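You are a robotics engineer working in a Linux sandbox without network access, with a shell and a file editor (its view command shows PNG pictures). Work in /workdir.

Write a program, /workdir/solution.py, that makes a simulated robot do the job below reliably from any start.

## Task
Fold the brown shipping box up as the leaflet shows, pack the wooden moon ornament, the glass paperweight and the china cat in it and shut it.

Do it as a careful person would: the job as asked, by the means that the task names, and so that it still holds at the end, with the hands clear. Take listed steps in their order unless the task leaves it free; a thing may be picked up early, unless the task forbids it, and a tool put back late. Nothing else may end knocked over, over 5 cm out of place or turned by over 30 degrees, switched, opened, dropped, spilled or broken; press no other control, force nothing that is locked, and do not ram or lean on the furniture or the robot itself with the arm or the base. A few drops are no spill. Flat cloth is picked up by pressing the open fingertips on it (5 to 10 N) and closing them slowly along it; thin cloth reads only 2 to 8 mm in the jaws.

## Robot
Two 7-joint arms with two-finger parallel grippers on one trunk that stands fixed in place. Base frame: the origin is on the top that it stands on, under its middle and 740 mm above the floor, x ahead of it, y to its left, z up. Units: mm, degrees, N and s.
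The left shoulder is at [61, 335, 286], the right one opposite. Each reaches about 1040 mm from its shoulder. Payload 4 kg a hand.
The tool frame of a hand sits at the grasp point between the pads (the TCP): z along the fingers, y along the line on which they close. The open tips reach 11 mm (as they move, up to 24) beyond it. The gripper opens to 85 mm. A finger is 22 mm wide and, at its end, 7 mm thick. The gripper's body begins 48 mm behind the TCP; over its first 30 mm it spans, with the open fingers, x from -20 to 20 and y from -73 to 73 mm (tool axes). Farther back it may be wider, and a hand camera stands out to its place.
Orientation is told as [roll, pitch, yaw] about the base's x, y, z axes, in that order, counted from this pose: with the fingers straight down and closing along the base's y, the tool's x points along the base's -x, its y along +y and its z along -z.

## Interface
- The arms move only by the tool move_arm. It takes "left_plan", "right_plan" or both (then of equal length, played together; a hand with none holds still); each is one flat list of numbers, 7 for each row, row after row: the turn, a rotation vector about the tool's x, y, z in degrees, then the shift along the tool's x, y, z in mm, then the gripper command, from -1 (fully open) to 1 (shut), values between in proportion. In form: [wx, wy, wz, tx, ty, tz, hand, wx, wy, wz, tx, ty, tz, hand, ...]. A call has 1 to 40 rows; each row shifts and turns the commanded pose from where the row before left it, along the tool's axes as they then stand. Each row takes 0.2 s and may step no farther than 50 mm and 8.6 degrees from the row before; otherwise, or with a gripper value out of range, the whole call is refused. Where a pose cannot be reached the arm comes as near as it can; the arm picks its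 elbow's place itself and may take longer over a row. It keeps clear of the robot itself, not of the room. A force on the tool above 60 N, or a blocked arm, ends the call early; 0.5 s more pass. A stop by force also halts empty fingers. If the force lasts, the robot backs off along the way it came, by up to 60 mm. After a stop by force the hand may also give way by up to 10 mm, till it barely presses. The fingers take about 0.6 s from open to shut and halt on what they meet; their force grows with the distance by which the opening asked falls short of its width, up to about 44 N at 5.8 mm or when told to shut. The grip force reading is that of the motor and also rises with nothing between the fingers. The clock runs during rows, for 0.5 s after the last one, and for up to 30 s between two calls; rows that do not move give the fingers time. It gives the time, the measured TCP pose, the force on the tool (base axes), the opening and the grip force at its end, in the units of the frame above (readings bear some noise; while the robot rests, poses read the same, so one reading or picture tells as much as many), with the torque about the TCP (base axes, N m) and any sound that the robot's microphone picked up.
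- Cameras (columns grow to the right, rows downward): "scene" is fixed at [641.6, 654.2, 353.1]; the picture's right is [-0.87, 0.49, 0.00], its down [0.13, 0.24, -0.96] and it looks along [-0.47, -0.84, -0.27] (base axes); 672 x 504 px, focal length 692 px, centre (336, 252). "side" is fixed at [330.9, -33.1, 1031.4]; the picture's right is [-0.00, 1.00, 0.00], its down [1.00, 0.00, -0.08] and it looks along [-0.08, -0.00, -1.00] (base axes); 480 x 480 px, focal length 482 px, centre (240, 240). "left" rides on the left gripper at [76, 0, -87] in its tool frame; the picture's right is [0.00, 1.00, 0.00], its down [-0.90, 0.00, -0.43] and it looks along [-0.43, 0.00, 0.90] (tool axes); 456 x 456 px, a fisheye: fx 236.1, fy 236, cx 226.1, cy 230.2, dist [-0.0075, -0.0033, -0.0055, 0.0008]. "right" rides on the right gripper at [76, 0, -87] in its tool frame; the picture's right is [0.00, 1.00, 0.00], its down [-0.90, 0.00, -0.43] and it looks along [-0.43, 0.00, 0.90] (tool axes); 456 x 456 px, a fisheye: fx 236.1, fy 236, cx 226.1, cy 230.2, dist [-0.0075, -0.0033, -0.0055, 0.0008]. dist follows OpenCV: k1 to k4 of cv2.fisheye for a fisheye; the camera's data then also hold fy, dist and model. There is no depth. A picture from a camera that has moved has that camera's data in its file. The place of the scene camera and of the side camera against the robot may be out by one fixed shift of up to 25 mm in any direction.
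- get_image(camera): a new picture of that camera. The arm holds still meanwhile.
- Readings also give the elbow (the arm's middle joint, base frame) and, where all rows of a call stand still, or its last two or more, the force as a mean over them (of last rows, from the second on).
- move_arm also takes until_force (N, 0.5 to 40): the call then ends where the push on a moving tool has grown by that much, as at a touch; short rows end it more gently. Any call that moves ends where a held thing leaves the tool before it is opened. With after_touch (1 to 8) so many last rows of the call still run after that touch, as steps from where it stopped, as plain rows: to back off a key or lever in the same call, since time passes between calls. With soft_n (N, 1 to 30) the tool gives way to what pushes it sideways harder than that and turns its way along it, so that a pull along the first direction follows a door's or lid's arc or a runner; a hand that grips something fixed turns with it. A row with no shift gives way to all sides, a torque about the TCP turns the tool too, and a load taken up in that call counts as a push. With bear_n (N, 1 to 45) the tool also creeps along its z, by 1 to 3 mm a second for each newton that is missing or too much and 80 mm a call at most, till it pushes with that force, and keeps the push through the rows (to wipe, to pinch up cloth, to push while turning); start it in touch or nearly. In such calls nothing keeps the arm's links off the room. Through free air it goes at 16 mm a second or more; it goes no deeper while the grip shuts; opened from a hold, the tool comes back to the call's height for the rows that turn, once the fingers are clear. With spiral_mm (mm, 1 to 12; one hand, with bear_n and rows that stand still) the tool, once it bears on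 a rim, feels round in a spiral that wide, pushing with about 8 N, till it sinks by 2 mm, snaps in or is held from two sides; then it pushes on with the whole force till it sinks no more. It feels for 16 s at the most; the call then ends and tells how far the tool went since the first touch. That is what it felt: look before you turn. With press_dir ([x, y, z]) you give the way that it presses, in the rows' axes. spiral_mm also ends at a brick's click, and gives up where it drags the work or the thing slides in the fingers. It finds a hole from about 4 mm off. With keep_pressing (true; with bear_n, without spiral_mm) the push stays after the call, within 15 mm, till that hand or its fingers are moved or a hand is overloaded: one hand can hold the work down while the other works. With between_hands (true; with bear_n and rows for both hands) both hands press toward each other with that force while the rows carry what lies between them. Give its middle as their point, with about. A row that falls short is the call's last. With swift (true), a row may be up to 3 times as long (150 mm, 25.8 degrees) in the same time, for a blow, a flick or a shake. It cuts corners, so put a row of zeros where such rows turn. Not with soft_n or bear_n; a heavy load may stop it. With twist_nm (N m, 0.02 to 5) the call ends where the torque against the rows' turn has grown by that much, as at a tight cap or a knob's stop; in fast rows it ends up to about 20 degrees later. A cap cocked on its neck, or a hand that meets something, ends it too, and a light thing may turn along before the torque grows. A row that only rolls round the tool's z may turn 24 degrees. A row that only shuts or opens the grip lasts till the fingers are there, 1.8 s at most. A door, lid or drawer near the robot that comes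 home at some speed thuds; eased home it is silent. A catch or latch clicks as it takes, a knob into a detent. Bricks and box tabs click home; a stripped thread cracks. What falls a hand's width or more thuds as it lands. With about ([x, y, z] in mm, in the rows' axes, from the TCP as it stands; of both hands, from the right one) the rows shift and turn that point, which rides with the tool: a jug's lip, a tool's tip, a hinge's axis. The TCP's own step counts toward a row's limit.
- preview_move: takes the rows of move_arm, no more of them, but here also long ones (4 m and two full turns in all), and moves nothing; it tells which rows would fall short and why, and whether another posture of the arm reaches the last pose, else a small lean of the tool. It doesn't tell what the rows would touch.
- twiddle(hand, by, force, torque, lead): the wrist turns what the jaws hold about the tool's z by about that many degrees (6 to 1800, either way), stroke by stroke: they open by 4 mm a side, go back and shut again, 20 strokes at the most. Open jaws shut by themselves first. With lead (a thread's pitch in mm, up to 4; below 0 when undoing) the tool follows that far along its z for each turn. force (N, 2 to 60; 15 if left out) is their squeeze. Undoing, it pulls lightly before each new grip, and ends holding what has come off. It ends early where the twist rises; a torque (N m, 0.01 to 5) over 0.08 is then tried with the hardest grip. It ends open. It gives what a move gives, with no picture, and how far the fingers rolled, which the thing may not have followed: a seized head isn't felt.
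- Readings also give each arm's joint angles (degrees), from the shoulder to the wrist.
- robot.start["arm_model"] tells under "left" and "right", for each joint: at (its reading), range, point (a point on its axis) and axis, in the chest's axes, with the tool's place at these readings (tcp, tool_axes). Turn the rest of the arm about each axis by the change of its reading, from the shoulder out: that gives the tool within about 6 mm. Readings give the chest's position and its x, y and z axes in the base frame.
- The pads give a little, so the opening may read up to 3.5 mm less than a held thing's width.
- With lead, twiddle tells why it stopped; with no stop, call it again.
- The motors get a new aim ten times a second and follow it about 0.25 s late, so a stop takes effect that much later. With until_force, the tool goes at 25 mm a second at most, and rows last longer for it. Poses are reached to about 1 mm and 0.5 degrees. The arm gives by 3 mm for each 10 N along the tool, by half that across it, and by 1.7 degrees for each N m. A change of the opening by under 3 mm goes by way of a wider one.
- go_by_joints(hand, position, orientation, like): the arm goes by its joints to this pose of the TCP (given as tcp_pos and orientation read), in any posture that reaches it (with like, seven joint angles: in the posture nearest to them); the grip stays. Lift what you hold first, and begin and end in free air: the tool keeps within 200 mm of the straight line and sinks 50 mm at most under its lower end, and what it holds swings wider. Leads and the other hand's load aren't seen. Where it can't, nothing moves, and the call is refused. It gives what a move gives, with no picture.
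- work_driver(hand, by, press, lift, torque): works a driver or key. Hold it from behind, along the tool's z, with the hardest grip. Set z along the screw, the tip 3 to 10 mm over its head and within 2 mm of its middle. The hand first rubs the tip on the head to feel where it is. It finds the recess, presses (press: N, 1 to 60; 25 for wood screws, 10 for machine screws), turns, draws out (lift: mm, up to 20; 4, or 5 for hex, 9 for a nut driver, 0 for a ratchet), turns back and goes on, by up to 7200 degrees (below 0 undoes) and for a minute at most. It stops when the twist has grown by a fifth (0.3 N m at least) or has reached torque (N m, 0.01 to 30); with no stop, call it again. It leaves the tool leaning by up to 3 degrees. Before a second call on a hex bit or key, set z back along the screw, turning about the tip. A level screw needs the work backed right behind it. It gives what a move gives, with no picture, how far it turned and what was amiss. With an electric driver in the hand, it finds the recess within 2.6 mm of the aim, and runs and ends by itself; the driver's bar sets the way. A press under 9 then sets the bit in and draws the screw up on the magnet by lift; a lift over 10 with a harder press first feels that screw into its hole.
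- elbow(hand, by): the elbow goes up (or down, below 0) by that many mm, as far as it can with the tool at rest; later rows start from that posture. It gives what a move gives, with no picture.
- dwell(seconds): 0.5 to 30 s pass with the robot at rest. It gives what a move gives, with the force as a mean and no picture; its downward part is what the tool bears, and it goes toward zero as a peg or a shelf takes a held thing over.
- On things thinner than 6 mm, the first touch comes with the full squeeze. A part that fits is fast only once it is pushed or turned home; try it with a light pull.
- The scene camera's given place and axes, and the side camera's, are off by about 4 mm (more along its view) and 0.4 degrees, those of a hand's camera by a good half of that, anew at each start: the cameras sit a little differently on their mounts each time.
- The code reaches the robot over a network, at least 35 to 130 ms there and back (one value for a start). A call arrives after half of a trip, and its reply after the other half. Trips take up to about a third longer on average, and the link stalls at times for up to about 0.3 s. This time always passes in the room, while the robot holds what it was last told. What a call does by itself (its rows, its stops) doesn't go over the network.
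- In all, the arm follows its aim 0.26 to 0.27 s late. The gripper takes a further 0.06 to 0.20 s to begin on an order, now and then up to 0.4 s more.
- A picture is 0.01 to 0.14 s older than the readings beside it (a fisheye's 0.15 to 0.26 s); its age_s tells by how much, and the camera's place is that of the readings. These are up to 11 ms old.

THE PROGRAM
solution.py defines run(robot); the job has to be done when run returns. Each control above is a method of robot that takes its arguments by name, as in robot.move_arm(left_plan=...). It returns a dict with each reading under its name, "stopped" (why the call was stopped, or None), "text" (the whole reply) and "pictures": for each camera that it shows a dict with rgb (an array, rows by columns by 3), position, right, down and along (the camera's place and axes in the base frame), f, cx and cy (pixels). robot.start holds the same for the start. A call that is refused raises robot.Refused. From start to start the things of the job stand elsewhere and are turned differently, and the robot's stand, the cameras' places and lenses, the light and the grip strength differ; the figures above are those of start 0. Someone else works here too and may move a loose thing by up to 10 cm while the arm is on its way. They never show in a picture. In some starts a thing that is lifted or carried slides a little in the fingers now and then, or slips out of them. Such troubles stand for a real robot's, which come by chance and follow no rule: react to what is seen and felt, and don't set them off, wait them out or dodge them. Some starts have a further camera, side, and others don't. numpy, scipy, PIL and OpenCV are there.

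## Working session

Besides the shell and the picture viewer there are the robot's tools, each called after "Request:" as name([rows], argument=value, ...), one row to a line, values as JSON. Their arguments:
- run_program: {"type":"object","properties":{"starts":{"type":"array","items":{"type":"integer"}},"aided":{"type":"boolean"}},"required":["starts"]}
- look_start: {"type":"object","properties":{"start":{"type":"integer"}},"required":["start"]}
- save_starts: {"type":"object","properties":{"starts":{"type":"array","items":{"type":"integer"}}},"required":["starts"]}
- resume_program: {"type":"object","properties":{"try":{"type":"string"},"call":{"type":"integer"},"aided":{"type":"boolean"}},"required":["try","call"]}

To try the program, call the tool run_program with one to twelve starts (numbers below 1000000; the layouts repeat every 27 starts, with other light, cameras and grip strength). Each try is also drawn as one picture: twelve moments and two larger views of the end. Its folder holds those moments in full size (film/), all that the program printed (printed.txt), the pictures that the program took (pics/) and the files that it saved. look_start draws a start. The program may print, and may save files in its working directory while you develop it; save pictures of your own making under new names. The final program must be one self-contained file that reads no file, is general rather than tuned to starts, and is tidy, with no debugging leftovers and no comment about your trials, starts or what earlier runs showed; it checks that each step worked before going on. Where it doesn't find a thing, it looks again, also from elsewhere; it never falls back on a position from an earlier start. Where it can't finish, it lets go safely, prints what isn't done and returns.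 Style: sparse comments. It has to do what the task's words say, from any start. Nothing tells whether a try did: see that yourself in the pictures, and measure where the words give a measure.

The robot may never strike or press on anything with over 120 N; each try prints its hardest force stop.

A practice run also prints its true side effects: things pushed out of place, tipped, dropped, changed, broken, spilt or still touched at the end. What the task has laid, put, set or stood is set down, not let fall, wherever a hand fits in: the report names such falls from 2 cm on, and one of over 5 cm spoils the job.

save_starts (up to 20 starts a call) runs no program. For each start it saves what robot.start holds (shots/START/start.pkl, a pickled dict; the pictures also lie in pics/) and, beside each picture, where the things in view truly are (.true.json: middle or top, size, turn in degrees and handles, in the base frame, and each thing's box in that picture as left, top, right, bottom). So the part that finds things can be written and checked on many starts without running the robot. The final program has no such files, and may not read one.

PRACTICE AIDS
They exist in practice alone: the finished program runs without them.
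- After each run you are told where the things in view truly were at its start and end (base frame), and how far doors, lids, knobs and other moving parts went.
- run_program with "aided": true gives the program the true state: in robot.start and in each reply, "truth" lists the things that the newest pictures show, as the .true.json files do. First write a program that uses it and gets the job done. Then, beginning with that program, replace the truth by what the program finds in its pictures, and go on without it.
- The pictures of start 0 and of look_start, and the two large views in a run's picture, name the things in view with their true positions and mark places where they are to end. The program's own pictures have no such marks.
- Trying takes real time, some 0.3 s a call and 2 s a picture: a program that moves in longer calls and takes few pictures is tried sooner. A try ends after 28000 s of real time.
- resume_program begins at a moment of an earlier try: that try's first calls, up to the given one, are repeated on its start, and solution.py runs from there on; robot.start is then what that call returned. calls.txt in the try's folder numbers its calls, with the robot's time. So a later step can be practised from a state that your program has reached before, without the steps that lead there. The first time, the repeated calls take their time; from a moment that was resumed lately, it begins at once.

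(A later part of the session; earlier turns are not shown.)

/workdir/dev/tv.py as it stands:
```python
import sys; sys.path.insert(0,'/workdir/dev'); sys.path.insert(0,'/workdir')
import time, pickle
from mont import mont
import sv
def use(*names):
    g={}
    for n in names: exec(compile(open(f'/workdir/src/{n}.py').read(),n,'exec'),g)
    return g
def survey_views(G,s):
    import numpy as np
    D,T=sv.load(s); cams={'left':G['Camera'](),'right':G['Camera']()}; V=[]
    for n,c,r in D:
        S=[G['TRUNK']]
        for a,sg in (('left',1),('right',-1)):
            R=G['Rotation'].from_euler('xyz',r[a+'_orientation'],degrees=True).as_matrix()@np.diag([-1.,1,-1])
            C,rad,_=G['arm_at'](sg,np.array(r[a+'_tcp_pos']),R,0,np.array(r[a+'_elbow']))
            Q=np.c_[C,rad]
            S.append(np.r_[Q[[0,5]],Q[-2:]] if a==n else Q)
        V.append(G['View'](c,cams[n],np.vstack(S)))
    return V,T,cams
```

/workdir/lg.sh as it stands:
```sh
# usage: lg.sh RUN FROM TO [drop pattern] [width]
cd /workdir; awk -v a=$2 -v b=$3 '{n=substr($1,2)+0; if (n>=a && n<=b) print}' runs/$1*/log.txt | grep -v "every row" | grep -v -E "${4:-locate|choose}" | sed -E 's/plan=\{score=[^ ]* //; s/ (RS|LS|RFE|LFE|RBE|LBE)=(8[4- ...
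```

```bash
cd /workdir; for s in 62 77 74; do n=$(grep -n "DONE raising the front" runs/069_start$s/log.txt | head -1 | sed -E 's/.*#([0-9]+) .*/\1/'); echo "== $s $n"; bash lg.sh 069_start$s $n $((n+75)) "choose|options.*best=\(\)" 200 | sed -E 's/ (RS|LS|RFE|LFE|RBE|LBE)=[0-9]+//g; s/plan=//' | grep -v "locate.*share=0.[6-9]" | head -34; done
```

```text
== 62 336
#336 641s DONE raising the front [49 91 143.1 FW=37 WT=2 IW=1] TRUE [53 98 143.0 FW=25 WT=46 IW=1]
#336 641s options step=rolling the front over least=0 now=40 best=(((80,140,115),0)) 
#343 660s slide place=(80,140,115) stop=(80,140,115) margin=20.0 side=1 work={spot=(-98,0) turn=180 lean=0} help={spot=0}} 
#351 672s plan step=rolling the front over margin=15.3 side=-1 work={x=0 yaw=-90 tilt=-12} help={spot=(0,100) yaw=0 lean=(14,14)}} 
#359 690s PRINT Before rolling the front over: the box was moved.
#364 697s plan step=rolling the front over margin=17.8 side=-1 work={x=-15 yaw=-90 tilt=0} help={spot=(0,100) yaw=90 lean=(14,14)}} 
#380 725s roll at=(-36,50) force=(0,-0,-0) TRUE [82 140 115.0 FW=27 WT=46]
#381 726s roll at=(-35,42) force=(0,-0,-0) TRUE [82 140 115.0 FW=27 WT=46]
#382 728s roll at=(-35,35) force=(0,-0,-0) TRUE [82 140 115.0 FW=27 WT=46]
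#383 729s roll at=(-36,28) force=(0,0,0) TRUE [82 140 115.0 FW=27 WT=46]
#384 730s roll at=(-39,22) force=(-0,-0,0) TRUE [82 140 115.0 FW=27 WT=46]
#385 732s roll at=(-44,18) force=(0,-0,0) TRUE [82 140 115.0 FW=27 WT=46]
#387 737s roll at=(-30,55) force=(0,-0,0) TRUE [82 140 115.0 FW=27 WT=46]
#392 741s DONE rolling the front over [117 156 115.1 FW=52 WT=46 IW=11] TRUE [82 141 115.0 FW=27 WT=46]
#392 741s plan step=locking the front margin=4.7 side=1 work={x=0 yaw=180 tilt=-12} help={spot=(0,58) yaw=0 lean=(0,0)}} 
#400 764s PRINT Before locking the front: the box was moved.
#404 769s locate box=[82 141 115.0 FW=27 WT=40 IW=5] share=1.00 TRUE [82 141 115.0 FW=27 WT=46]
#404 769s plan step=locking the front margin=18.6 side=-1 work={x=-15 yaw=0 tilt=0} help={spot=(0,100) yaw=90 lean=(14,14)}} 
== 77 370
#370 673s DONE raising the front [54 91 146.1 FW=39 WT=2 IW=1] TRUE [56 96 146.0 FW=26 WT=40 IW=3]
#370 673s options step=rolling the front over least=4.7 now=44.7 best=(((80,160,110),5)) 
#377 692s slide place=(80,160,110) stop=(80,160,110) margin=20.0 side=-1 work={spot=(-101,0) turn=180 lean=0} help={spot=0}} 
#385 704s plan step=rolling the front over margin=10.9 side=-1 work={x=-15 yaw=90 tilt=-12} help={spot=(0,100) yaw=90 lean=(0,20)}} 
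#401 734s roll at=(-36,50) force=(0,-0,-0) TRUE [81 159 110.0 FW=34 WT=39 IW=2]
#402 735s roll at=(-35,42) force=(0,0,-0) TRUE [81 159 110.0 FW=34 WT=39 IW=2]
#403 736s roll at=(-35,35) force=(0,-0,-0) TRUE [81 159 110.0 FW=34 WT=39 IW=2]
#404 738s roll at=(-36,28) force=(-0,-0,0) TRUE [81 159 110.0 FW=34 WT=39 IW=2]
#405 739s roll at=(-39,22) force=(-0,-0,-0) TRUE [81 159 110.0 FW=34 WT=39 IW=2]
#406 740s roll at=(-44,18) force=(0,-0,-0) TRUE [81 159 110.0 FW=34 WT=39 IW=2]
#408 746s roll at=(-30,55) force=(0,0,0) TRUE [81 159 110.0 FW=34 WT=39 IW=2]
#413 750s DONE rolling the front over [84 160 110.1 FW=34 WT=40 IW=2] TRUE [81 159 110.0 FW=34 WT=39 IW=2]
#413 750s plan step=locking the front margin=20.0 side=-1 work={x=0 yaw=180 tilt=-12} help={spot=(0,58) yaw=90 lean=(0,20)}} 
#428 778s roll at=(-48,50) force=(0,-1,3) gap=45.4 TRUE [81 159 110.0 FW=86 WT=77 IW=10]
#429 779s roll at=(-40,35) force=(-1,0,5) gap=46.0 TRUE [81 159 110.0 FW=90 WT=94 IW=10]
#430 781s roll at=(-43,18) force=(-0,3,7) gap=47.2 TRUE [81 159 110.0 FW=90 WT=98 IW=35]
#431 783s roll at=(-49,5) force=(1,9,9) gap=49.4 TRUE [81 159 110.0 FW=90 WT=98 IW=58]
#432 785s roll at=(-53,4) force=(2,12,9) gap=43.9 TRUE [81 159 110.0 FW=89 WT=97 IW=61]
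#433 786s roll at=(-57,4) force=(2,12,9) gap=43.2 TRUE [81 159 110.0 FW=89 WT=97 IW=62]
#434 788s roll at=(-68,6) force=(2,14,9) gap=43.2 TRUE [81 159 110.0 FW=89 WT=97 IW=62]
#435 789s roll at=(-68,6) force=(3,14,10) gap=43.2 TRUE [82 159 110.0 FW=89 WT=96 IW=62]
#436 790s roll at=(-68,11) force=(-3,11,16) gap=30.0 TRUE [82 159 110.0 FW=89 WT=96 IW=62]
#438 795s PRINT While locking the front: the inner wall would not come to the front.
#443 799s FAILED locking the front [82 158 109.9 FW=51 WT=54 IW=44] TRUE [81 159 110.0 FW=50 WT=56 IW=36]
#443 799s plan step=locking the front margin=20.0 side=-1 work={x=0 yaw=0 tilt=-12} help={spot=(0,58) yaw=90 lean=(0,20)}} 
== 74 290
#290 532s DONE raising the front [52 166 75.5 FW=38 WT=2 IW=1] TRUE [52 166 75.0 FW=30 WT=35 IW=1]
#290 532s options step=rolling the front over least=0 now=16.8 best=(((200,25,20),0)) 
#298 553s slide place=(200,25,20) stop=(160,60,30) margin=9.7 side=-1 work={spot=(97,-35) turn=180 lean=15} help={spot=0}} 
#312 575s slide place=(200,25,20) stop=(200,25,20) margin=11.2 side=-1 work={spot=(99,0) turn=180 lean=-15} help={spot=1}} 
#320 587s plan step=rolling the front over margin=20.0 side=1 work={x=0 yaw=-90 tilt=12} help={spot=(0,100) yaw=90 lean=(-20,0)}} 
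#335 615s roll at=(-36,50) force=(0,1,3) TRUE [200 26 20.0 FW=76 WT=91 IW=10]
#336 616s roll at=(-35,42) force=(-2,1,7) TRUE [200 26 20.0 FW=78 WT=92 IW=16]
#337 618s roll at=(-35,35) force=(-1,2,10) TRUE [200 26 20.0 FW=79 WT=83 IW=33]
#338 619s roll at=(-36,28) force=(1,2,10) TRUE [200 26 20.0 FW=82 WT=67 IW=63]
#339 621s roll at=(-39,22) force=(2,2,2) TRUE [200 26 20.0 FW=86 WT=77 IW=65]
#340 622s roll at=(-44,18) force=(1,5,1) TRUE [200 26 20.0 FW=87 WT=82 IW=68]
#342 627s roll at=(-30,55) force=(-0,-0,0) TRUE [200 26 20.0 FW=48 WT=48 IW=37]
#347 632s DONE rolling the front over [200 26 20.1 FW=46 WT=86 IW=7] TRUE [200 26 20.0 FW=48 WT=48 IW=37]
#347 632s plan step=locking the front margin=19.6 side=1 work={x=0 yaw=180 tilt=12} help={spot=(0,58) yaw=0 lean=(-20,0)}} 
#359 650s roll at=(-48,50) force=(0,-0,1) gap=45.6 TRUE [201 26 20.0 FW=70 WT=64 IW=44]
#360 652s roll at=(-40,35) force=(0,-4,8) gap=47.3 TRUE [201 27 20.0 FW=78 WT=50 IW=38]
#361 653s roll at=(-43,18) force=(3,-4,9) gap=48.0 TRUE [201 27 20.0 FW=69 WT=59 IW=52]
#362 655s roll at=(-49,5) force=(2,-1,11) gap=48.0 TRUE [201 27 20.0 FW=64 WT=63 IW=56]
#363 657s roll at=(-53,4) force=(0,-3,10) gap=45.1 TRUE [201 27 20.0 FW=64 WT=40 IW=83]
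#364 658s roll at=(-57,4) force=(0,-3,10) gap=44.8 TRUE [201 27 20.0 FW=64 WT=38 IW=85]
#365 659s roll at=(-68,6) force=(2,-2,8) gap=44.8 TRUE [201 27 20.0 FW=64 WT=36 IW=86]
```

```bash
cd /workdir; for d in runs/068* runs/069*; do echo "== $d"; grep -E "plan step=raising the front|front edge|DONE raising the front|DONE rolling" $d/log.txt | sed -E 's/plan=\{score=[^ ]* //; s/(DONE [a-z ]*)\[[^]]*\]/\1/; s/plan step=raising the front//' | cut -c1-150; done
```

```text
== runs/068_start54
#218 414s  margin=20.0 side=1 work={hand=-1 yaw=90 lean=0} help={spot=(0,50) yaw=180 lean=(0,20)}} 
#234 434s front edge y=-168 force=5.9 push=5.3 ground=0.51 
#246 454s DONE raising the front  TRUE [327 -143 -170.0 RS=89 LS=86 RFE=89 LFE=87 RBE=90 LBE=87 FW=46 WT=16 IW=1]
#271 489s DONE rolling the front over  TRUE [327 -143 -170.0 RS=89 LS=87 RFE=89 LFE=87 RBE=90 LBE=87 FW=50 WT=48 IW=32]
== runs/068_start56
#225 433s  margin=14.8 side=1 work={hand=1 yaw=-90 lean=0} help={spot=(-40,50) yaw=90 lean=(-14,-14)}} 
#244 456s front edge y=-166 force=5.3 push=7.7 ground=0.21 
#256 475s DONE raising the front  TRUE [176 97 -4.0 RS=89 LS=90 RFE=88 LFE=90 RBE=93 LBE=90 FW=45 WT=2 IW=1]
#280 508s DONE rolling the front over  TRUE [177 101 -3.0 RS=89 LS=90 RFE=88 LFE=89 RBE=93 LBE=90 FW=50 WT=55 IW=33]
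== runs/068_start57
== runs/068_start62
#282 484s  margin=8.2 side=-1 work={hand=-1 yaw=-90 lean=0} help={spot=(0,25) yaw=0 lean=(14,14)}} 
#300 509s front edge y=-168 force=4.8 push=6.1 ground=0.51 
#309 519s  margin=10.3 side=-1 work={hand=-1 yaw=-90 lean=10} help={spot=(0,25) yaw=0 lean=(14,14)}} 
#325 541s front edge y=-168 force=5.4 push=5.7 ground=0.16 
#337 560s  margin=8.5 side=-1 work={hand=-1 yaw=-90 lean=0} help={spot=(0,25) yaw=0 lean=(14,14)}} 
#353 582s front edge y=-168 force=4.5 push=6.4 ground=0.11 
#365 600s DONE raising the front  TRUE [54 119 135.0 RS=82 LS=88 RFE=79 LFE=86 RBE=89 LBE=93 FW=45 WT=9 IW=1]
#404 676s DONE rolling the front over  TRUE [78 137 125.0 RS=90 LS=90 RFE=87 LFE=87 RBE=89 LBE=87 FW=50 WT=51 IW=32]
== runs/068_start70
#196 355s  margin=18.5 side=1 work={hand=1 yaw=-90 lean=0} help={spot=(0,50) yaw=0 lean=(0,0)}} 
#211 377s front edge y=-170 force=5.1 push=3.9 ground=0.41 
#223 396s DONE raising the front  TRUE [285 299 146.0 RS=89 LS=90 RFE=86 LFE=89 RBE=89 LBE=86 FW=49 WT=2 IW=1]
#247 431s DONE rolling the front over  TRUE [287 302 146.0 RS=90 LS=90 RFE=87 LFE=89 RBE=89 LBE=86 FW=51 WT=54 IW=31]
== runs/068_start77
#316 598s  margin=7.4 side=-1 work={hand=-1 yaw=-90 lean=0} help={spot=(45,20) yaw=0 lean=(14,14)}} 
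#335 624s front edge y=-168 force=4.0 push=6.7 ground=0.21 
#349 644s  margin=7.4 side=-1 work={hand=-1 yaw=-90 lean=10} help={spot=(45,20) yaw=0 lean=(14,14)}} 
#367 669s front edge y=-166 force=4.7 push=8.2 ground=4.8 
#396 722s  margin=9.6 side=-1 work={hand=-1 yaw=-90 lean=0} help={spot=(45,20) yaw=0 lean=(14,14)}} 
#417 757s front edge y=-166 force=4.5 push=8.3 ground=0.31 
#444 800s  margin=10.1 side=-1 work={hand=-1 yaw=-90 lean=10} help={spot=(45,20) yaw=0 lean=(14,14)}} 
#463 834s front edge y=-168 force=5.9 push=5.3 ground=0.06 
#481 857s  margin=8.7 side=-1 work={hand=-1 yaw=-90 lean=0} help={spot=(45,20) yaw=0 lean=(14,14)}} 
#498 881s front edge y=-168 force=4.9 push=6.0 ground=0.41 
== runs/069_start57
#207 378s  margin=11.1 side=1 work={hand=1 yaw=-90 lean=0} help={spot=(-45,20) yaw=270 lean=(-14,14)}} 
#222 398s front edge y=-170 force=6.3 push=3.0 ground=0.51 
#234 416s DONE raising the front  TRUE [345 467 124.0 RS=90 LS=89 RFE=90 LFE=93 RBE=92 LBE=87 FW=48 WT=1 IW=1]
#259 453s DONE rolling the front over  TRUE [346 469 124.0 RS=90 LS=89 RFE=89 LFE=89 RBE=92 LBE=87 FW=51 WT=54 IW=27]
== runs/069_start62
#285 569s  margin=20.0 side=-1 work={hand=-1 yaw=-90 lean=0} help={spot=(45,20) yaw=0 lean=(14,14)}} 
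#305 598s front edge y=-168 force=4.0 push=6.7 ground=0.31 
#317 616s  margin=20.0 side=-1 work={hand=-1 yaw=-90 lean=0} help={spot=(45,20) yaw=0 lean=(14,14)}} 
#336 641s DONE raising the front  TRUE [53 98 143.0 RS=90 LS=88 RFE=87 LFE=91 RBE=80 LBE=95 FW=25 WT=46 IW=1]
#392 741s DONE rolling the front over  TRUE [82 141 115.0 RS=90 LS=90 RFE=87 LFE=91 RBE=80 LBE=90 FW=27 WT=46]
== runs/069_start71
#182 340s  margin=20.0 side=-1 work={hand=1 yaw=-90 lean=0} help={spot=(0,50) yaw=0 lean=(20,0)}} 
#199 364s front edge y=-168 force=6.5 push=4.8 ground=0.51 
#211 384s DONE raising the front  TRUE [288 60 12.0 RS=90 LS=91 RFE=87 LFE=88 RBE=86 LBE=86 FW=45 WT=15 IW=1]
#237 423s DONE rolling the front over  TRUE [288 60 12.0 RS=90 LS=91 RFE=87 LFE=88 RBE=86 LBE=86 FW=49 WT=49 IW=32]
== runs/069_start74
#219 419s  margin=8.5 side=-1 work={hand=1 yaw=90 lean=0} help={spot=(-45,20) yaw=90 lean=(0,20)}} 
#260 486s  margin=18.7 side=-1 work={hand=-1 yaw=-90 lean=0} help={spot=(0,50) yaw=180 lean=(-14,14)}} 
#278 514s front edge y=-166 force=7.0 push=6.5 ground=0.21 
#290 532s DONE raising the front  TRUE [52 166 75.0 RS=90 LS=90 RFE=88 LFE=87 RBE=84 LBE=91 FW=30 WT=35 IW=1]
#347 632s DONE rolling the front over  TRUE [200 26 20.0 RS=90 LS=90 RFE=88 LFE=87 RBE=84 LBE=91 FW=48 WT=48 IW=37]
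== runs/069_start75
#194 351s  margin=15.7 side=-1 work={hand=1 yaw=-90 lean=0} help={spot=(0,50) yaw=0 lean=(0,0)}} 
#212 376s front edge y=-168 force=6.6 push=4.8 ground=0.01 
#224 395s DONE raising the front  TRUE [254 -3 10.0 RS=89 LS=88 RFE=88 LFE=88 RBE=85 LBE=90 FW=44 WT=19 IW=1]
#249 433s DONE rolling the front over  TRUE [254 -3 10.0 RS=89 LS=88 RFE=88 LFE=88 RBE=85 LBE=90 FW=50 WT=55 IW=30]
== runs/069_start77
#310 588s  margin=9.9 side=-1 work={hand=-1 yaw=-90 lean=0} help={spot=(45,20) yaw=0 lean=(14,14)}} 
#329 614s front edge y=-168 force=4.6 push=6.2 ground=0.41 
#341 633s  margin=8.0 side=-1 work={hand=-1 yaw=-90 lean=10} help={spot=(45,20) yaw=0 lean=(14,14)}} 
#358 654s front edge y=-168 force=4.1 push=6.6 ground=0.16 
#370 673s DONE raising the front  TRUE [56 96 146.0 RS=90 LS=86 RFE=87 LFE=93 RBE=82 LBE=80 FW=26 WT=40 IW=3]
#413 750s DONE rolling the front over  TRUE [81 159 110.0 RS=90 LS=90 RFE=87 LFE=93 RBE=82 LBE=75 FW=34 WT=39 IW=2]
```

```bash
cd /workdir; bash lg.sh 069_start62 283 337 "zzz" 230 | sed -E 's/ (RS|LS|RFE|LFE|RBE|LBE)=[0-9]+//g; s/plan=//'; cd dev; python3 tr.py 069_start62 $(seq 296 312) | cut -c1-170 | grep -v "^[0-9]" | awk 'NR%2==0'; ls ../runs/069_start62/ | head -5; ls ../runs/069_start62/film ../runs/069_start62/look3[0-3]*
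```

```text
#285 569s locate box=[56 104 145.0] share=0.99 TRUE [56 103 145.0]
#285 569s plan step=raising the front margin=20.0 side=-1 work={hand=-1 yaw=-90 lean=0} help={spot=(45,20) yaw=0 lean=(14,14)}} 
#293 583s locate box=[56 103 145.3] share=1.0 TRUE [56 103 145.0]
#299 589s locate box=[56 102 145.4] share=0.97 TRUE [56 103 145.0]
#305 598s front edge y=-168 force=4.0 push=6.7 ground=0.31 
#317 616s locate box=[51 94 143.3 FW=28 WT=2 IW=1] share=0.66 TRUE [53 98 143.0 FW=10 WT=42]
#317 616s choose scores=(0,-6957,-4861,-1660,-64,-111,-3590,-5506,-6503,-6971,-6760,-7040,-8373) 
#317 616s locate box=[53 96 143.0 FW=22 WT=2 IW=1] share=0.80 TRUE [53 98 143.0 FW=10 WT=42]
#317 616s FAILED raising the front [53 96 143.0 FW=22 WT=2 IW=1] TRUE [53 98 143.0 FW=10 WT=42]
#317 616s options step=raising the front least=0 now=0 best=() 
#317 616s plan step=raising the front margin=20.0 side=-1 work={hand=-1 yaw=-90 lean=0} help={spot=(45,20) yaw=0 lean=(14,14)}} 
#321 621s locate box=[54 97 143.0 FW=21 WT=2 IW=1] share=0.74 TRUE [53 98 143.0 FW=10 WT=42]
#327 627s locate box=[50 92 143.0 FW=28 WT=2 IW=1] share=0.67 TRUE [53 98 143.0 FW=10 WT=42]
#336 641s locate box=[49 91 143.1 FW=38 WT=2 IW=1] share=0.72 TRUE [53 98 143.0 FW=25 WT=46 IW=1]
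#336 641s choose scores=(0,-11741,-9775,-6365,-3375,-1654,-321,-2896,-5398,-5409,-6094,-7028,-8186) 
#336 641s locate box=[49 91 143.1 FW=37 WT=2 IW=1] share=0.75 TRUE [53 98 143.0 FW=25 WT=46 IW=1]
#336 641s DONE raising the front [49 91 143.1 FW=37 WT=2 IW=1] TRUE [53 98 143.0 FW=25 WT=46 IW=1]
#336 641s options step=rolling the front over least=0 now=40 best=(((80,140,115),0)) 
    [203. 239. 132.] yaw 55 [-0.  0.] F [1. 0. 1.] q [ 86.  47.  21.  70. -16.  66. -10.] elbow off [-50.  10.  -6.]
    [203. 239. 132.] yaw 55 [-0.  0.] F [-0.  0. -1.] q [ 86.  47.  21.  70. -16.  66. -10.] elbow off [-50.  11.  -6.]
    [204. 241.  21.] yaw 51 [ 1. -0.] F [ 0. -0. -0.] q [ 84.  56.  18.  75. -20.  53. -10.] elbow off [-48.  15.  -6.]
    [203. 240.  12.] yaw 51 [ 1. -0.] F [-0.  0.  1.] q [ 84.  56.  18.  75. -20.  52. -10.] elbow off [-47.  14.  -5.]
    [199. 234.  12.] yaw 52 [ 1. -1.] F [-0.  1.  1.] q [ 85.  55.  17.  78. -20.  50. -10.] elbow off [-47.  11.  -6.]
    [198. 231.  12.] yaw 52 [ 1. -1.] F [ 1. -0.  1.] q [ 85.  55.  17.  78. -20.  49. -10.] elbow off [-45.  13.  -4.]
    [197. 230.  12.] yaw 52 [ 1. -1.] F [1. 2. 1.] q [ 85.  55.  17.  79. -20.  49. -10.] elbow off [-48.  13.  -4.]
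    [197. 230.  12.] yaw 52 [ 1. -1.] F [1. 4. 1.] q [ 85.  54.  17.  79. -20.  48. -10.] elbow off [-45.  15.  -8.]
    [195. 224.  32.] yaw 52 [ 0. -1.] F [5. 6. 1.] q [ 85.  52.  18.  80. -19.  49. -10.] elbow off [-45.  13.  -3.]
    [194. 225.  24.] yaw 52 [-6.  4.] F [5. 5. 0.] q [ 92.  56.  23.  75. -14.  55. -17.] elbow off [-65.  12. -12.]
    [194. 225.  25.] yaw 57 [-7.  3.] F [5. 6. 1.] q [ 92.  55.  22.  76. -13.  53. -13.] elbow off [-56.  12.  -7.]
    [162. 180.  73.] yaw 55 [ 0. -0.] F [4. 2. 1.] q [ 89.  43.  17.  90. -16.  49. -10.] elbow off [-43.  11.  -8.]
    [141. 149.  74.] yaw 56 [ 0. -0.] F [1. 1. 0.] q [ 92.  40.  18.  97. -17.  45. -10.] elbow off [-49.   9.  -4.]
    [141. 150.  74.] yaw 56 [ 0. -0.] F [0. 0. 0.] q [ 92.  40.  18.  97. -17.  45. -10.] elbow off [-49.   9.  -4.]
    [201. 235.  72.] yaw 55 [ 0. -0.] F [-1.  0. -0.] q [ 85.  50.  18.  75. -16.  57.  -9.] elbow off [-45.  12.  -5.]
calls.txt
film
film.png
log.txt
look005.pkl
../runs/069_start62/look317.pkl
../runs/069_start62/look321.pkl
../runs/069_start62/look327.pkl
../runs/069_start62/look336.pkl

../runs/069_start62/film:
00_0s.png
01_31s.png
02_83s.png
03_113s.png
04_169s.png
05_221s.png
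06_312s.png
07_386s.png
08_540s.png
09_665s.png
10_867s.png
11_945s.png
```

```bash
cd /workdir; bash lg.sh 069_start74 255 291 "zzz" 230 | sed -E 's/plan=//'; cd dev; python3 tr.py 069_start74 $(seq 272 288) | cut -c1-130 | grep -v "^[0-9]" | awk 'NR%2==0' ; python3 tr.py 069_start74 272 282 283 | cut -c1-150; cat lk.py
```

```text
#260 486s locate box=[53 164 75.6 LFE=94] share=0.86 TRUE [53 166 75.0]
#260 486s plan step=raising the front margin=18.7 side=-1 work={hand=-1 yaw=-90 lean=0} help={spot=(0,50) yaw=180 lean=(-14,14)}} 
#265 498s locate box=[53 165 75.5 LFE=94] share=0.91 TRUE [53 166 75.0]
#271 503s locate box=[53 165 75.4 LFE=94] share=0.75 TRUE [53 166 75.0]
#278 514s front edge y=-166 force=7.0 push=6.5 ground=0.21 
#290 532s locate box=[52 166 75.6 LFE=94 FW=41 WT=2 IW=1] share=0.76 TRUE [52 166 75.0 FW=30 WT=35 IW=1]
#290 532s choose scores=(-206,-16515,-14958,-9406,-7420,-1427,0,-1765,-2814,-3940,-3849,-3985,-8013) 
#290 532s locate box=[52 166 75.5 LFE=94 FW=38 WT=2 IW=1] share=0.75 TRUE [52 166 75.0 FW=30 WT=35 IW=1]
#290 532s DONE raising the front [52 166 75.5 LFE=94 FW=38 WT=2 IW=1] TRUE [52 166 75.0 FW=30 WT=35 IW=1]
#290 532s options step=rolling the front over least=0 now=16.8 best=(((200,25,20),0)) 
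    [231.  72.  17.] yaw -19 [-0. -1.] F [-0.  1.  0.] q [ 77.  42.  15. 110. -20.  30. -66.] elbow off [-40.  19.  -2.]
    [231.  72.  12.] yaw -19 [-0. -1.] F [ 0. -0.  1.] q [ 77.  43.  15. 110. -21.  29. -66.] elbow off [-41.  19.  -4.]
    [225.  75.  12.] yaw -19 [-0. -1.] F [ 1. -1.  4.] q [ 78.  43.  15. 110. -21.  30. -67.] elbow off [-41.  18.  -3.]
    [224.  76.  12.] yaw -18 [-0. -1.] F [ 2. -0.  3.] q [ 78.  43.  15. 110. -21.  30. -67.] elbow off [-42.  17.  -2.]
    [222.  76.  12.] yaw -18 [-0. -1.] F [ 1. -0.  3.] q [ 78.  43.  15. 110. -21.  29. -68.] elbow off [-41.  17.  -5.]
    [221.  77.  12.] yaw -18 [-0. -1.] F [ 5. -1.  3.] q [ 78.  43.  15. 110. -21.  29. -68.] elbow off [-41.  16.  -1.]
    [221.  77.  12.] yaw -18 [-1. -1.] F [ 6. -1.  2.] q [ 79.  43.  15. 110. -21.  29. -68.] elbow off [-39.  19.  -2.]
    [218.  77.  31.] yaw -18 [-1. -1.] F [ 9. -3.  0.] q [ 80.  40.  16. 110. -20.  32. -69.] elbow off [-44.  19.  -2.]
    [218.  78.  24.] yaw -18 [2. 8.] F [ 8. -1.  0.] q [ 81.  45.  19. 100. -17.  45. -72.] elbow off [-53.  20.  -6.]
    [218.  80.  23.] yaw -13 [1. 8.] F [ 7. -4.  1.] q [ 81.  46.  18. 100. -15.  45. -69.] elbow off [-48.  20.  -4.]
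    [165.  93.  73.] yaw -15 [-0. -0.] F [ 4. -2.  3.] q [ 89.  36.  18. 107. -16.  39. -76.] elbow off [-45.  10.  -3.]
    [128. 103.  75.] yaw -15 [-0.  0.] F [ 2. -1.  3.] q [ 94.  36.  19. 107. -16.  40. -80.] elbow off [-48.   6.  -7.]
    [128. 103.  75.] yaw -15 [-0.  0.] F [ 2. -2.  3.] q [ 94.  36.  19. 107. -16.  40. -80.] elbow off [-48.   6.  -7.]
    [230.  75.  69.] yaw -15 [-0. -0.] F [ 0.  1. -1.] q [ 79.  36.  17. 107. -16.  39. -67.] elbow off [-42.  19.  -5.]
    [228.  76. 131.] yaw -15 [-0. -0.] F [-0.  0. -0.] q [ 81.  30.  20. 103. -13.  49. -70.] elbow off [-39.  20.  -4.]
    [228.  76. 131.] yaw -15 [-0. -0.] F [ 0. -0. -0.] q [ 81.  30.  20. 103. -13.  49. -70.] elbow off [-39.  19.  -4.]
    [228.  76. 131.] yaw -15 [-0. -0.] F [1. 0. 0.] q [ 81.  30.  20. 103. -13.  49. -70.] elbow off [-39.  19.  -4.]
272 move_arm real: knuckle-b110 169 knuckle-b150 175 knuckle-body 180 | top: knuckle-b110 169
    [ -2. 172.  27.] yaw -104 [-17. -10.] F [ 0. -0. 41.] q [ -38.  -37. -152.  141.  -14.   23.    2.] elbow off [-69.  47.  -9.]
    [231.  72.  17.] yaw -19 [-0. -1.] F [-0.  1.  0.] q [ 77.  42.  15. 110. -20.  30. -66.] elbow off [-40.  19.  -2.]
282 move_arm real: knuckle-body 118 knuckle-b110 119 knuckle-f2 123 | top: knuckle-body 118
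    [ -3. 172.  27.] yaw -104 [-17. -10.] F [-1. -0. 41.] q [ -38.  -37. -152.  141.  -14.   23.    2.] elbow off [-66.  51. -10.]
    [165.  93.  73.] yaw -15 [-0. -0.] F [ 4. -2.  3.] q [ 89.  36.  18. 107. -16.  39. -76.] elbow off [-45.  10.  -3.]
283 move_arm real: knuckle-body 84 knuckle-f2 87 knuckle-b110 89 | top: knuckle-body 84
    [ -3. 172.  27.] yaw -104 [-17. -10.] F [-0. -1. 41.] q [ -38.  -37. -152.  141.  -14.   23.    2.] elbow off [-66.  51. -10.]
    [128. 103.  75.] yaw -15 [-0.  0.] F [ 2. -1.  3.] q [ 94.  36.  19. 107. -16.  40. -80.] elbow off [-48.   6.  -7.]
"""python3 lk.py RUN call call ... : looks with the true (green) and believed (red) box"""
from tv import *
import numpy as np, cv2, glob
G=use('a_base','b_model','c_sight','d_room'); globals().update(G)
B='brown shipping box'
LONG={'side+':'right side','side-':'left side','front ear+':'right front ear','front ear-':'left front ear','back ear+':'right back ear','back ear-':'left back ear','front':'front wall','rim':'wall top','inner':'inner wall','back':'back wall','lid':'lid','flap':'lid flap','wing+':'right lid wing','wing-':'left lid wing'}
def true_box(T):
    if B not in T: return None
    return Box(*T[B]['centre'][:2],T[B]['yaw'],{k:T.get(B+' '+n,{}).get('now',0) for k,n in LONG.items()})
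def load(run,call):
    D=pickle.load(open(glob.glob(f'/workdir/runs/{run}*/look{int(call):03d}.pkl')[0],'rb')); V=[]
    for pic,name,mount,table,clear in D['pics']:
        pic=dict(pic,rgb=cv2.imdecode(pic['rgb'],1)); c=Camera(); c.mount,c.table,c.card=mount,table[:2],[*table,.125][2]
        v=View(pic,c,np.array([[0,0,-9000,1.]])); v.clear=np.unpackbits(clear)[:v.clear.size].reshape(v.clear.shape)>0; v.name=name; V.append(v)
    return V,true_box(D['truth']),D['box'] and Box(*D['box'][0],D['box'][1]),D
def draw(v,boxes=(),k=2):
    im=cv2.resize(v.lens['rgb'][...,::-1],None,fx=k,fy=k,interpolation=cv2.INTER_CUBIC).copy()
    for b,c in boxes:
        if b:
            for o in b.outlines().values():
                for p in v.project(o): cv2.circle(im,tuple(int(x) for x in (p+.5)*k),1,c,-1)
    return im
if __name__=='__main__':
    ims=[];L=[]
    for c in sys.argv[2:]:
        plain=c.endswith('p'); c=c.rstrip('p'); V,t,b,D=load(sys.argv[1],c)
        for v in V: ims.append(draw(v,[] if plain else [(t,(0,255,0)),(b,(0,0,255))])); L.append(f'{c} {v.name}')
    mont(ims,'/workdir/m1.png',min(len(ims),4) if len(ims)!=6 else 3,600 if len(ims) in(3,6) else 470 if len(ims)>2 else 900,L)
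```

```bash
cd /workdir/dev; python3 lk.py 069_start74 271p 290p
```

```text
(no output)
```

View /workdir/m1.png

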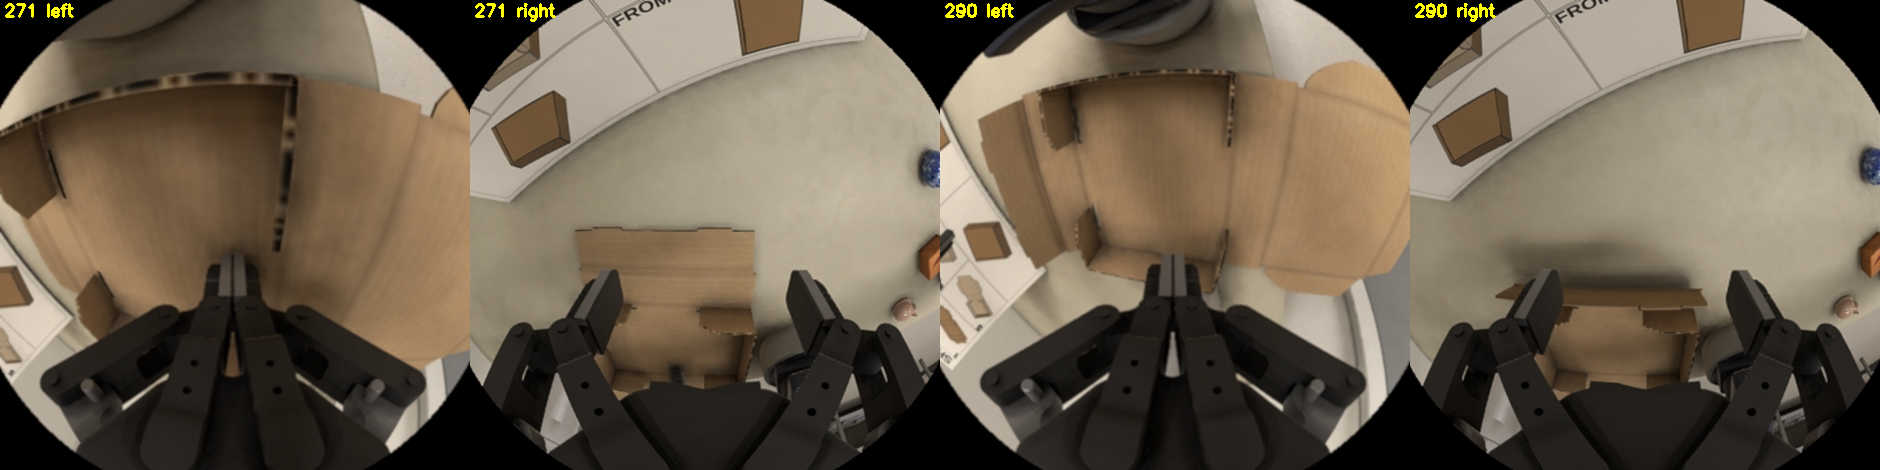

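```bash
cd /workdir; sed -n 1,216p src/c_sight.py
```

```text
# Seeing

MOUNT_SPREAD = vec(2.5, 2.5, 3, .005, .005, .005, .01)


class Camera:
    """What is learnt about a hand camera: its true mount and lens scale, the table's colour and the card's redness."""

    def __init__(self):
        self.mount = np.zeros(7)
        self.table, self.card = np.zeros(2), .13


class View:
    """A hand camera's picture as log colour ratios, with a mask of what isn't the robot itself."""

    def __init__(self, picture, camera, spheres):
        self.camera, self.lens, self.place = camera, picture, np.array(picture['position'], float)
        self.axes = np.array([picture[key] for key in ('right', 'down', 'along')], float)
        self.rgb = cv2.GaussianBlur(picture['rgb'].astype(np.float32), (0, 0), .8)
        logs = np.log(self.rgb + 4)
        self.colour = logs[..., :2] - logs[..., 1:]
        self.clear = self.without_robot(spheres)

    def without_robot(self, spheres):
        height, width = self.rgb.shape[:2]
        u, v = np.meshgrid(np.arange(0, width, 2) - self.lens['cx'], np.arange(0, height, 2) - self.lens['cy'])
        angle, around = np.hypot(u, v) / self.lens['f'], np.arctan2(v, u)
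        rays = np.dstack([np.sin(angle) * np.cos(around), np.sin(angle) * np.sin(around), np.cos(angle)]) @ self.axes
        offsets = spheres[:, :3] - self.place
        cones = np.sqrt(np.maximum(1 - (spheres[:, 3] / norm(offsets)) ** 2, 0))
        hidden = cv2.resize((rays @ unit(offsets).T > cones).any(2).astype(np.uint8), (width, height))
        light = self.rgb.max(2)
        patches = ndimage.label(light < min(62, .42 * np.percentile(light, 80)))[0]
        rim = np.unique(np.r_[patches[0], patches[-1], patches[:, 0], patches[:, -1]])
        hidden |= ndimage.binary_fill_holes(np.isin(patches, rim[rim > 0]) & (np.arange(height) > height / 2)[:, None])
        hidden |= np.isin(patches, rim[rim > 0])
        return cv2.dilate(hidden, np.ones((7, 7), np.uint8)) == 0

    def project(self, points, mount=None):
        mount = self.camera.mount if mount is None else mount
        q = (points - self.place) @ self.axes.T - mount[:3]
        q = q + np.cross(mount[3:6], q)
        radius = norm(q[..., :2]) + 1e-9
        angle = np.minimum(np.arctan2(radius, q[..., 2]), 1.5)
        bent = angle * np.polyval([*self.lens['dist'][::-1], 1], angle ** 2) * (1 + mount[6])
        scale = vec(self.lens['f'], self.lens['fy'])
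        return q[..., :2] * (bent / radius)[..., None] * scale + (self.lens['cx'] - .5, self.lens['cy'] - .5)

    @staticmethod
    def sample(image, pixels, order=0):
        return ndimage.map_coordinates(image.astype(np.float32), [pixels[..., 1], pixels[..., 0]], order=order)

    def fill(self, shapes):
        mask = np.zeros(self.clear.shape, np.uint8)
        for pixels in shapes:
            cv2.fillPoly(mask, [np.round(pixels * 16).astype(np.int32)], 1, shift=4)
        return mask

    def silhouette(self, box):
        return self.fill(self.project(outline) for outline in box.outlines().values())

    def tints(self, blur=0):
        """How much redder and how much yellower than the table each pixel is."""
        colour = cv2.GaussianBlur(self.colour, (0, 0), blur) if blur else self.colour
        return np.moveaxis(colour - self.camera.table, 2, 0)

    def card(self):
        red, yellow = self.tints()
        return (red > .055) & (red < .26) & (yellow > .045)

    @cached_property
    def evidence(self):
        """For each pixel, how it speaks for card being there, and for a cut edge being there."""
        sharpness = ndimage.gaussian_gradient_magnitude(np.log(self.rgb.mean(2) + 4), 1.2)
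        redness = self.tints()[0] / self.camera.card
        return self.clear * np.clip(6 * (redness - .72), -1, 1), self.clear * np.minimum(sharpness * 60 - 1, 3)

    def agreement(self, box):
        """How many pixels speak for the box having this shape."""
        edges = np.zeros(self.clear.shape, np.uint8)
        for outline in box.outlines().values():
            pixels = np.round(self.project(outline)).astype(np.int32)
            raised = np.minimum(outline[:, 2], np.roll(outline[:, 2], 1)) > 9
            cv2.polylines(edges, np.stack([pixels, np.roll(pixels, 1, 0)], 1)[raised], False, 1, 3)
        return (self.silhouette(box) * self.evidence[0] + edges * self.evidence[1]).sum()

    def bare_table(self):
        red, yellow = self.tints(1.5)
        smooth = ndimage.gaussian_gradient_magnitude(np.log(self.rgb.mean(2) + 4), 1.2) < .018
        return (np.abs(red) < .045) & (yellow - 1.2 * red > -.034) & (yellow < .13) & smooth


def plan_view(views, masks, points):
    """For each point, the number of views that show it in their mask and the number that show it at all."""
    hits, seen = np.zeros((2, *points.shape[:-1]))
    for view, mask in zip(views, masks):
        found = view.sample(view.clear * (1 + mask), view.project(points))
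        hits += found == 2
        seen += found > 0
    return hits, seen


def table_grid(cell, z):
    xs, ys = np.arange(-250, 700, cell), np.arange(-1000, 1001, cell)
    return np.stack(np.broadcast_arrays(xs[:, None], ys[None, :], float(z)), -1)


def find_box(views, shape, yaws=range(0, 360, 3)):
    """Where the box's plan matches the card-coloured part of the table best, and how well."""
    cell, half = 5, 70
    grid = table_grid(cell, 3)
    hits, seen = plan_view(views, [view.card() for view in views], grid)
    card = np.pad((2 * hits - seen) / np.maximum(seen, 1), half).astype(np.float32)
    best = (-1, None)
    for yaw in yaws:
        plan = np.zeros((2 * half + 1,) * 2, np.uint8)
        for outline in shape.moved((0, 0, yaw)).outlines().values():
            cv2.fillPoly(plan, [np.round(outline[:, 1::-1] / cell + half).astype(np.int32)], 1)
        pattern = 2. * plan - cv2.dilate(plan, np.ones((9, 9), np.uint8))
        match = cv2.matchTemplate(card, pattern.astype(np.float32), cv2.TM_CCORR) / np.abs(pattern).sum()
        i, j = np.unravel_index(match.argmax(), match.shape)
        if match[i, j] > best[0]:
            best = (match[i, j], shape.moved((*grid[i, j, :2], yaw)))
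    return best


def edge_points(box):
    """All edge points of the box, the directions of the edges there and the panels' normals."""
    parts = [(EDGES[name][0] @ axes.T + origin, EDGES[name][1] @ axes.T, np.tile(axes[:, 2], (len(EDGES[name][0]), 1)))
             for name, (axes, origin) in box.panels().items()]
    return [np.vstack(part) for part in zip(*parts)]


def match_edges(view, box, reach):
    """Pairs points of the box's expected silhouette with the nearest true ends of the card."""
    points, tangents, faces = edge_points(box)
    pixels, shape = view.project(points), view.silhouette(box)
    normals = unit(view.project(points + tangents) - pixels)[:, ::-1] * (1, -1)
    ahead, behind = (sum(view.sample(shape, pixels + s * k * normals) for k in (2.5, 4.5)) for s in (1, -1))
    normals *= np.where(ahead > behind, -1, 1)[:, None]
    face = np.sign(dot(view.project(points + faces) - pixels, normals)) * 1.5
    pixels = view.project(points + face[:, None] * faces)
    offsets = np.arange(-reach - 3, reach + 3.1, .5)
    line = pixels[:, None] + offsets[:, None] * normals[:, None]
    red, clear = view.sample(view.tints()[0], line, 1), view.sample(view.clear, line)
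    inside, outside = red[:, :-12], red[:, 12:]
    valid = (clear[:, :-12] * clear[:, 12:] > 0) & (inside > .055) & (inside < .26) & (outside < .055)
    drop = ndimage.uniform_filter1d(red[:, 3:-9] - red[:, 9:-3], 3, axis=1)
    best = (valid * drop * (1 - .4 * np.abs(offsets[6:-6]) / reach)).argmax(1)
    rows = np.arange(len(best))
    near = np.clip(best[:, None] + np.arange(-4, 5), 0, drop.shape[1] - 1)
    weights = np.maximum(drop[rows[:, None], near] - .4 * drop[rows, best, None], 1e-9)
    found = dot(weights, offsets[6:-6][near]) / weights.sum(1)
    expected = (np.abs(ahead - behind) == 2) & (clear[:, len(offsets) // 2 - 6::12][:, :2].min(1) > 0)
    use = np.flatnonzero(expected & valid[rows, best] & (drop[rows, best] > .03))
    return SimpleNamespace(use=use, face=face[use, None], normals=normals[use], expected=expected.sum(),
                           targets=(pixels + found[:, None] * normals)[use])


def fit_box(views, box, loose, calibrate=False, reaches=(22, 14, 8, 5, 4, 4)):
    """Fits the box's place, the creases in loose (name: spread) and, if asked, the cameras' mounts.

    Returns the box and the share of its expected silhouette that was found where the fit puts it.
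    """
    cameras = list({id(view.camera): view.camera for view in views}.values()) if calibrate else []
    split = 3 + len(loose)
    prior = np.r_[box.place, [box.angles[name] for name in loose], np.zeros(7 * len(cameras))]
    spread = np.r_[30, 30, 10, list(loose.values()), np.tile(MOUNT_SPREAD, len(cameras))]
    state = np.concatenate([prior[:split]] + [camera.mount for camera in cameras])

    def box_of(values):
        return Box(*values[:3], box.angles | dict(zip(loose, values[3:split])))

    def misses(values):
        points, _, faces = edge_points(box_of(values))
        mounts = {id(camera): values[split + 7 * k:][:7] for k, camera in enumerate(cameras)}
        return np.concatenate([
            dot(view.project(points[m.use] + m.face * faces[m.use], mounts.get(id(view.camera))) - m.targets, m.normals)
            for view, m in zip(views, matches)])

    for reach in reaches:
        matches = [match_edges(view, box_of(state), reach) for view in views]
        miss = misses(state)
        slopes = np.stack([(misses(state + step) - miss) * 100 for step in np.diag(spread) / 100], 1)
        change = np.zeros(len(state))
        for _ in range(4):
            weighted = slopes.T * (.1 / (1 + ((miss + slopes @ change) / (reach / 4)) ** 2))
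            change = -np.linalg.solve(weighted @ slopes + np.eye(len(state)), weighted @ miss + (state - prior) / spread)
        state = state + change * spread
        for k, camera in enumerate(cameras):
            camera.mount = state[split + 7 * k:][:7]
    found = (np.abs(misses(state)) < 2).sum()
    return box_of(state), found / max(60, sum(m.expected for m in matches))


def learn_colours(views, box=None):
    """Takes the colours from the box and beside it or, lacking one, the table's from the pictures at large."""
    for camera in {view.camera for view in views}:
        table, card = [], [np.zeros((0, 2))]
        for view in (view for view in views if view.camera is camera):
            region, colour = view.clear, cv2.GaussianBlur(view.colour, (0, 0), 1.5)
            if box:
                shape = view.silhouette(box)
                near, far = (cv2.dilate(shape, np.ones((size, size), np.uint8)) for size in (9, 41))
                card.append(colour[region & (shape > 0)])
                region = region & (far > near)
            table.append(colour[region])
        table, card = np.vstack(table), np.vstack(card)
        if box:
            beige = table[:, 1] - 1.2 * table[:, 0]
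            table = table[beige > np.percentile(beige, 80) - .025]
        if len(table) > 200:
            camera.table = np.median(table, 0) + (0, 0 if box else .03)
        if len(card) > 200:
            camera.card = np.clip(np.median(card[:, 0]) - camera.table[0], .09, .17)
```

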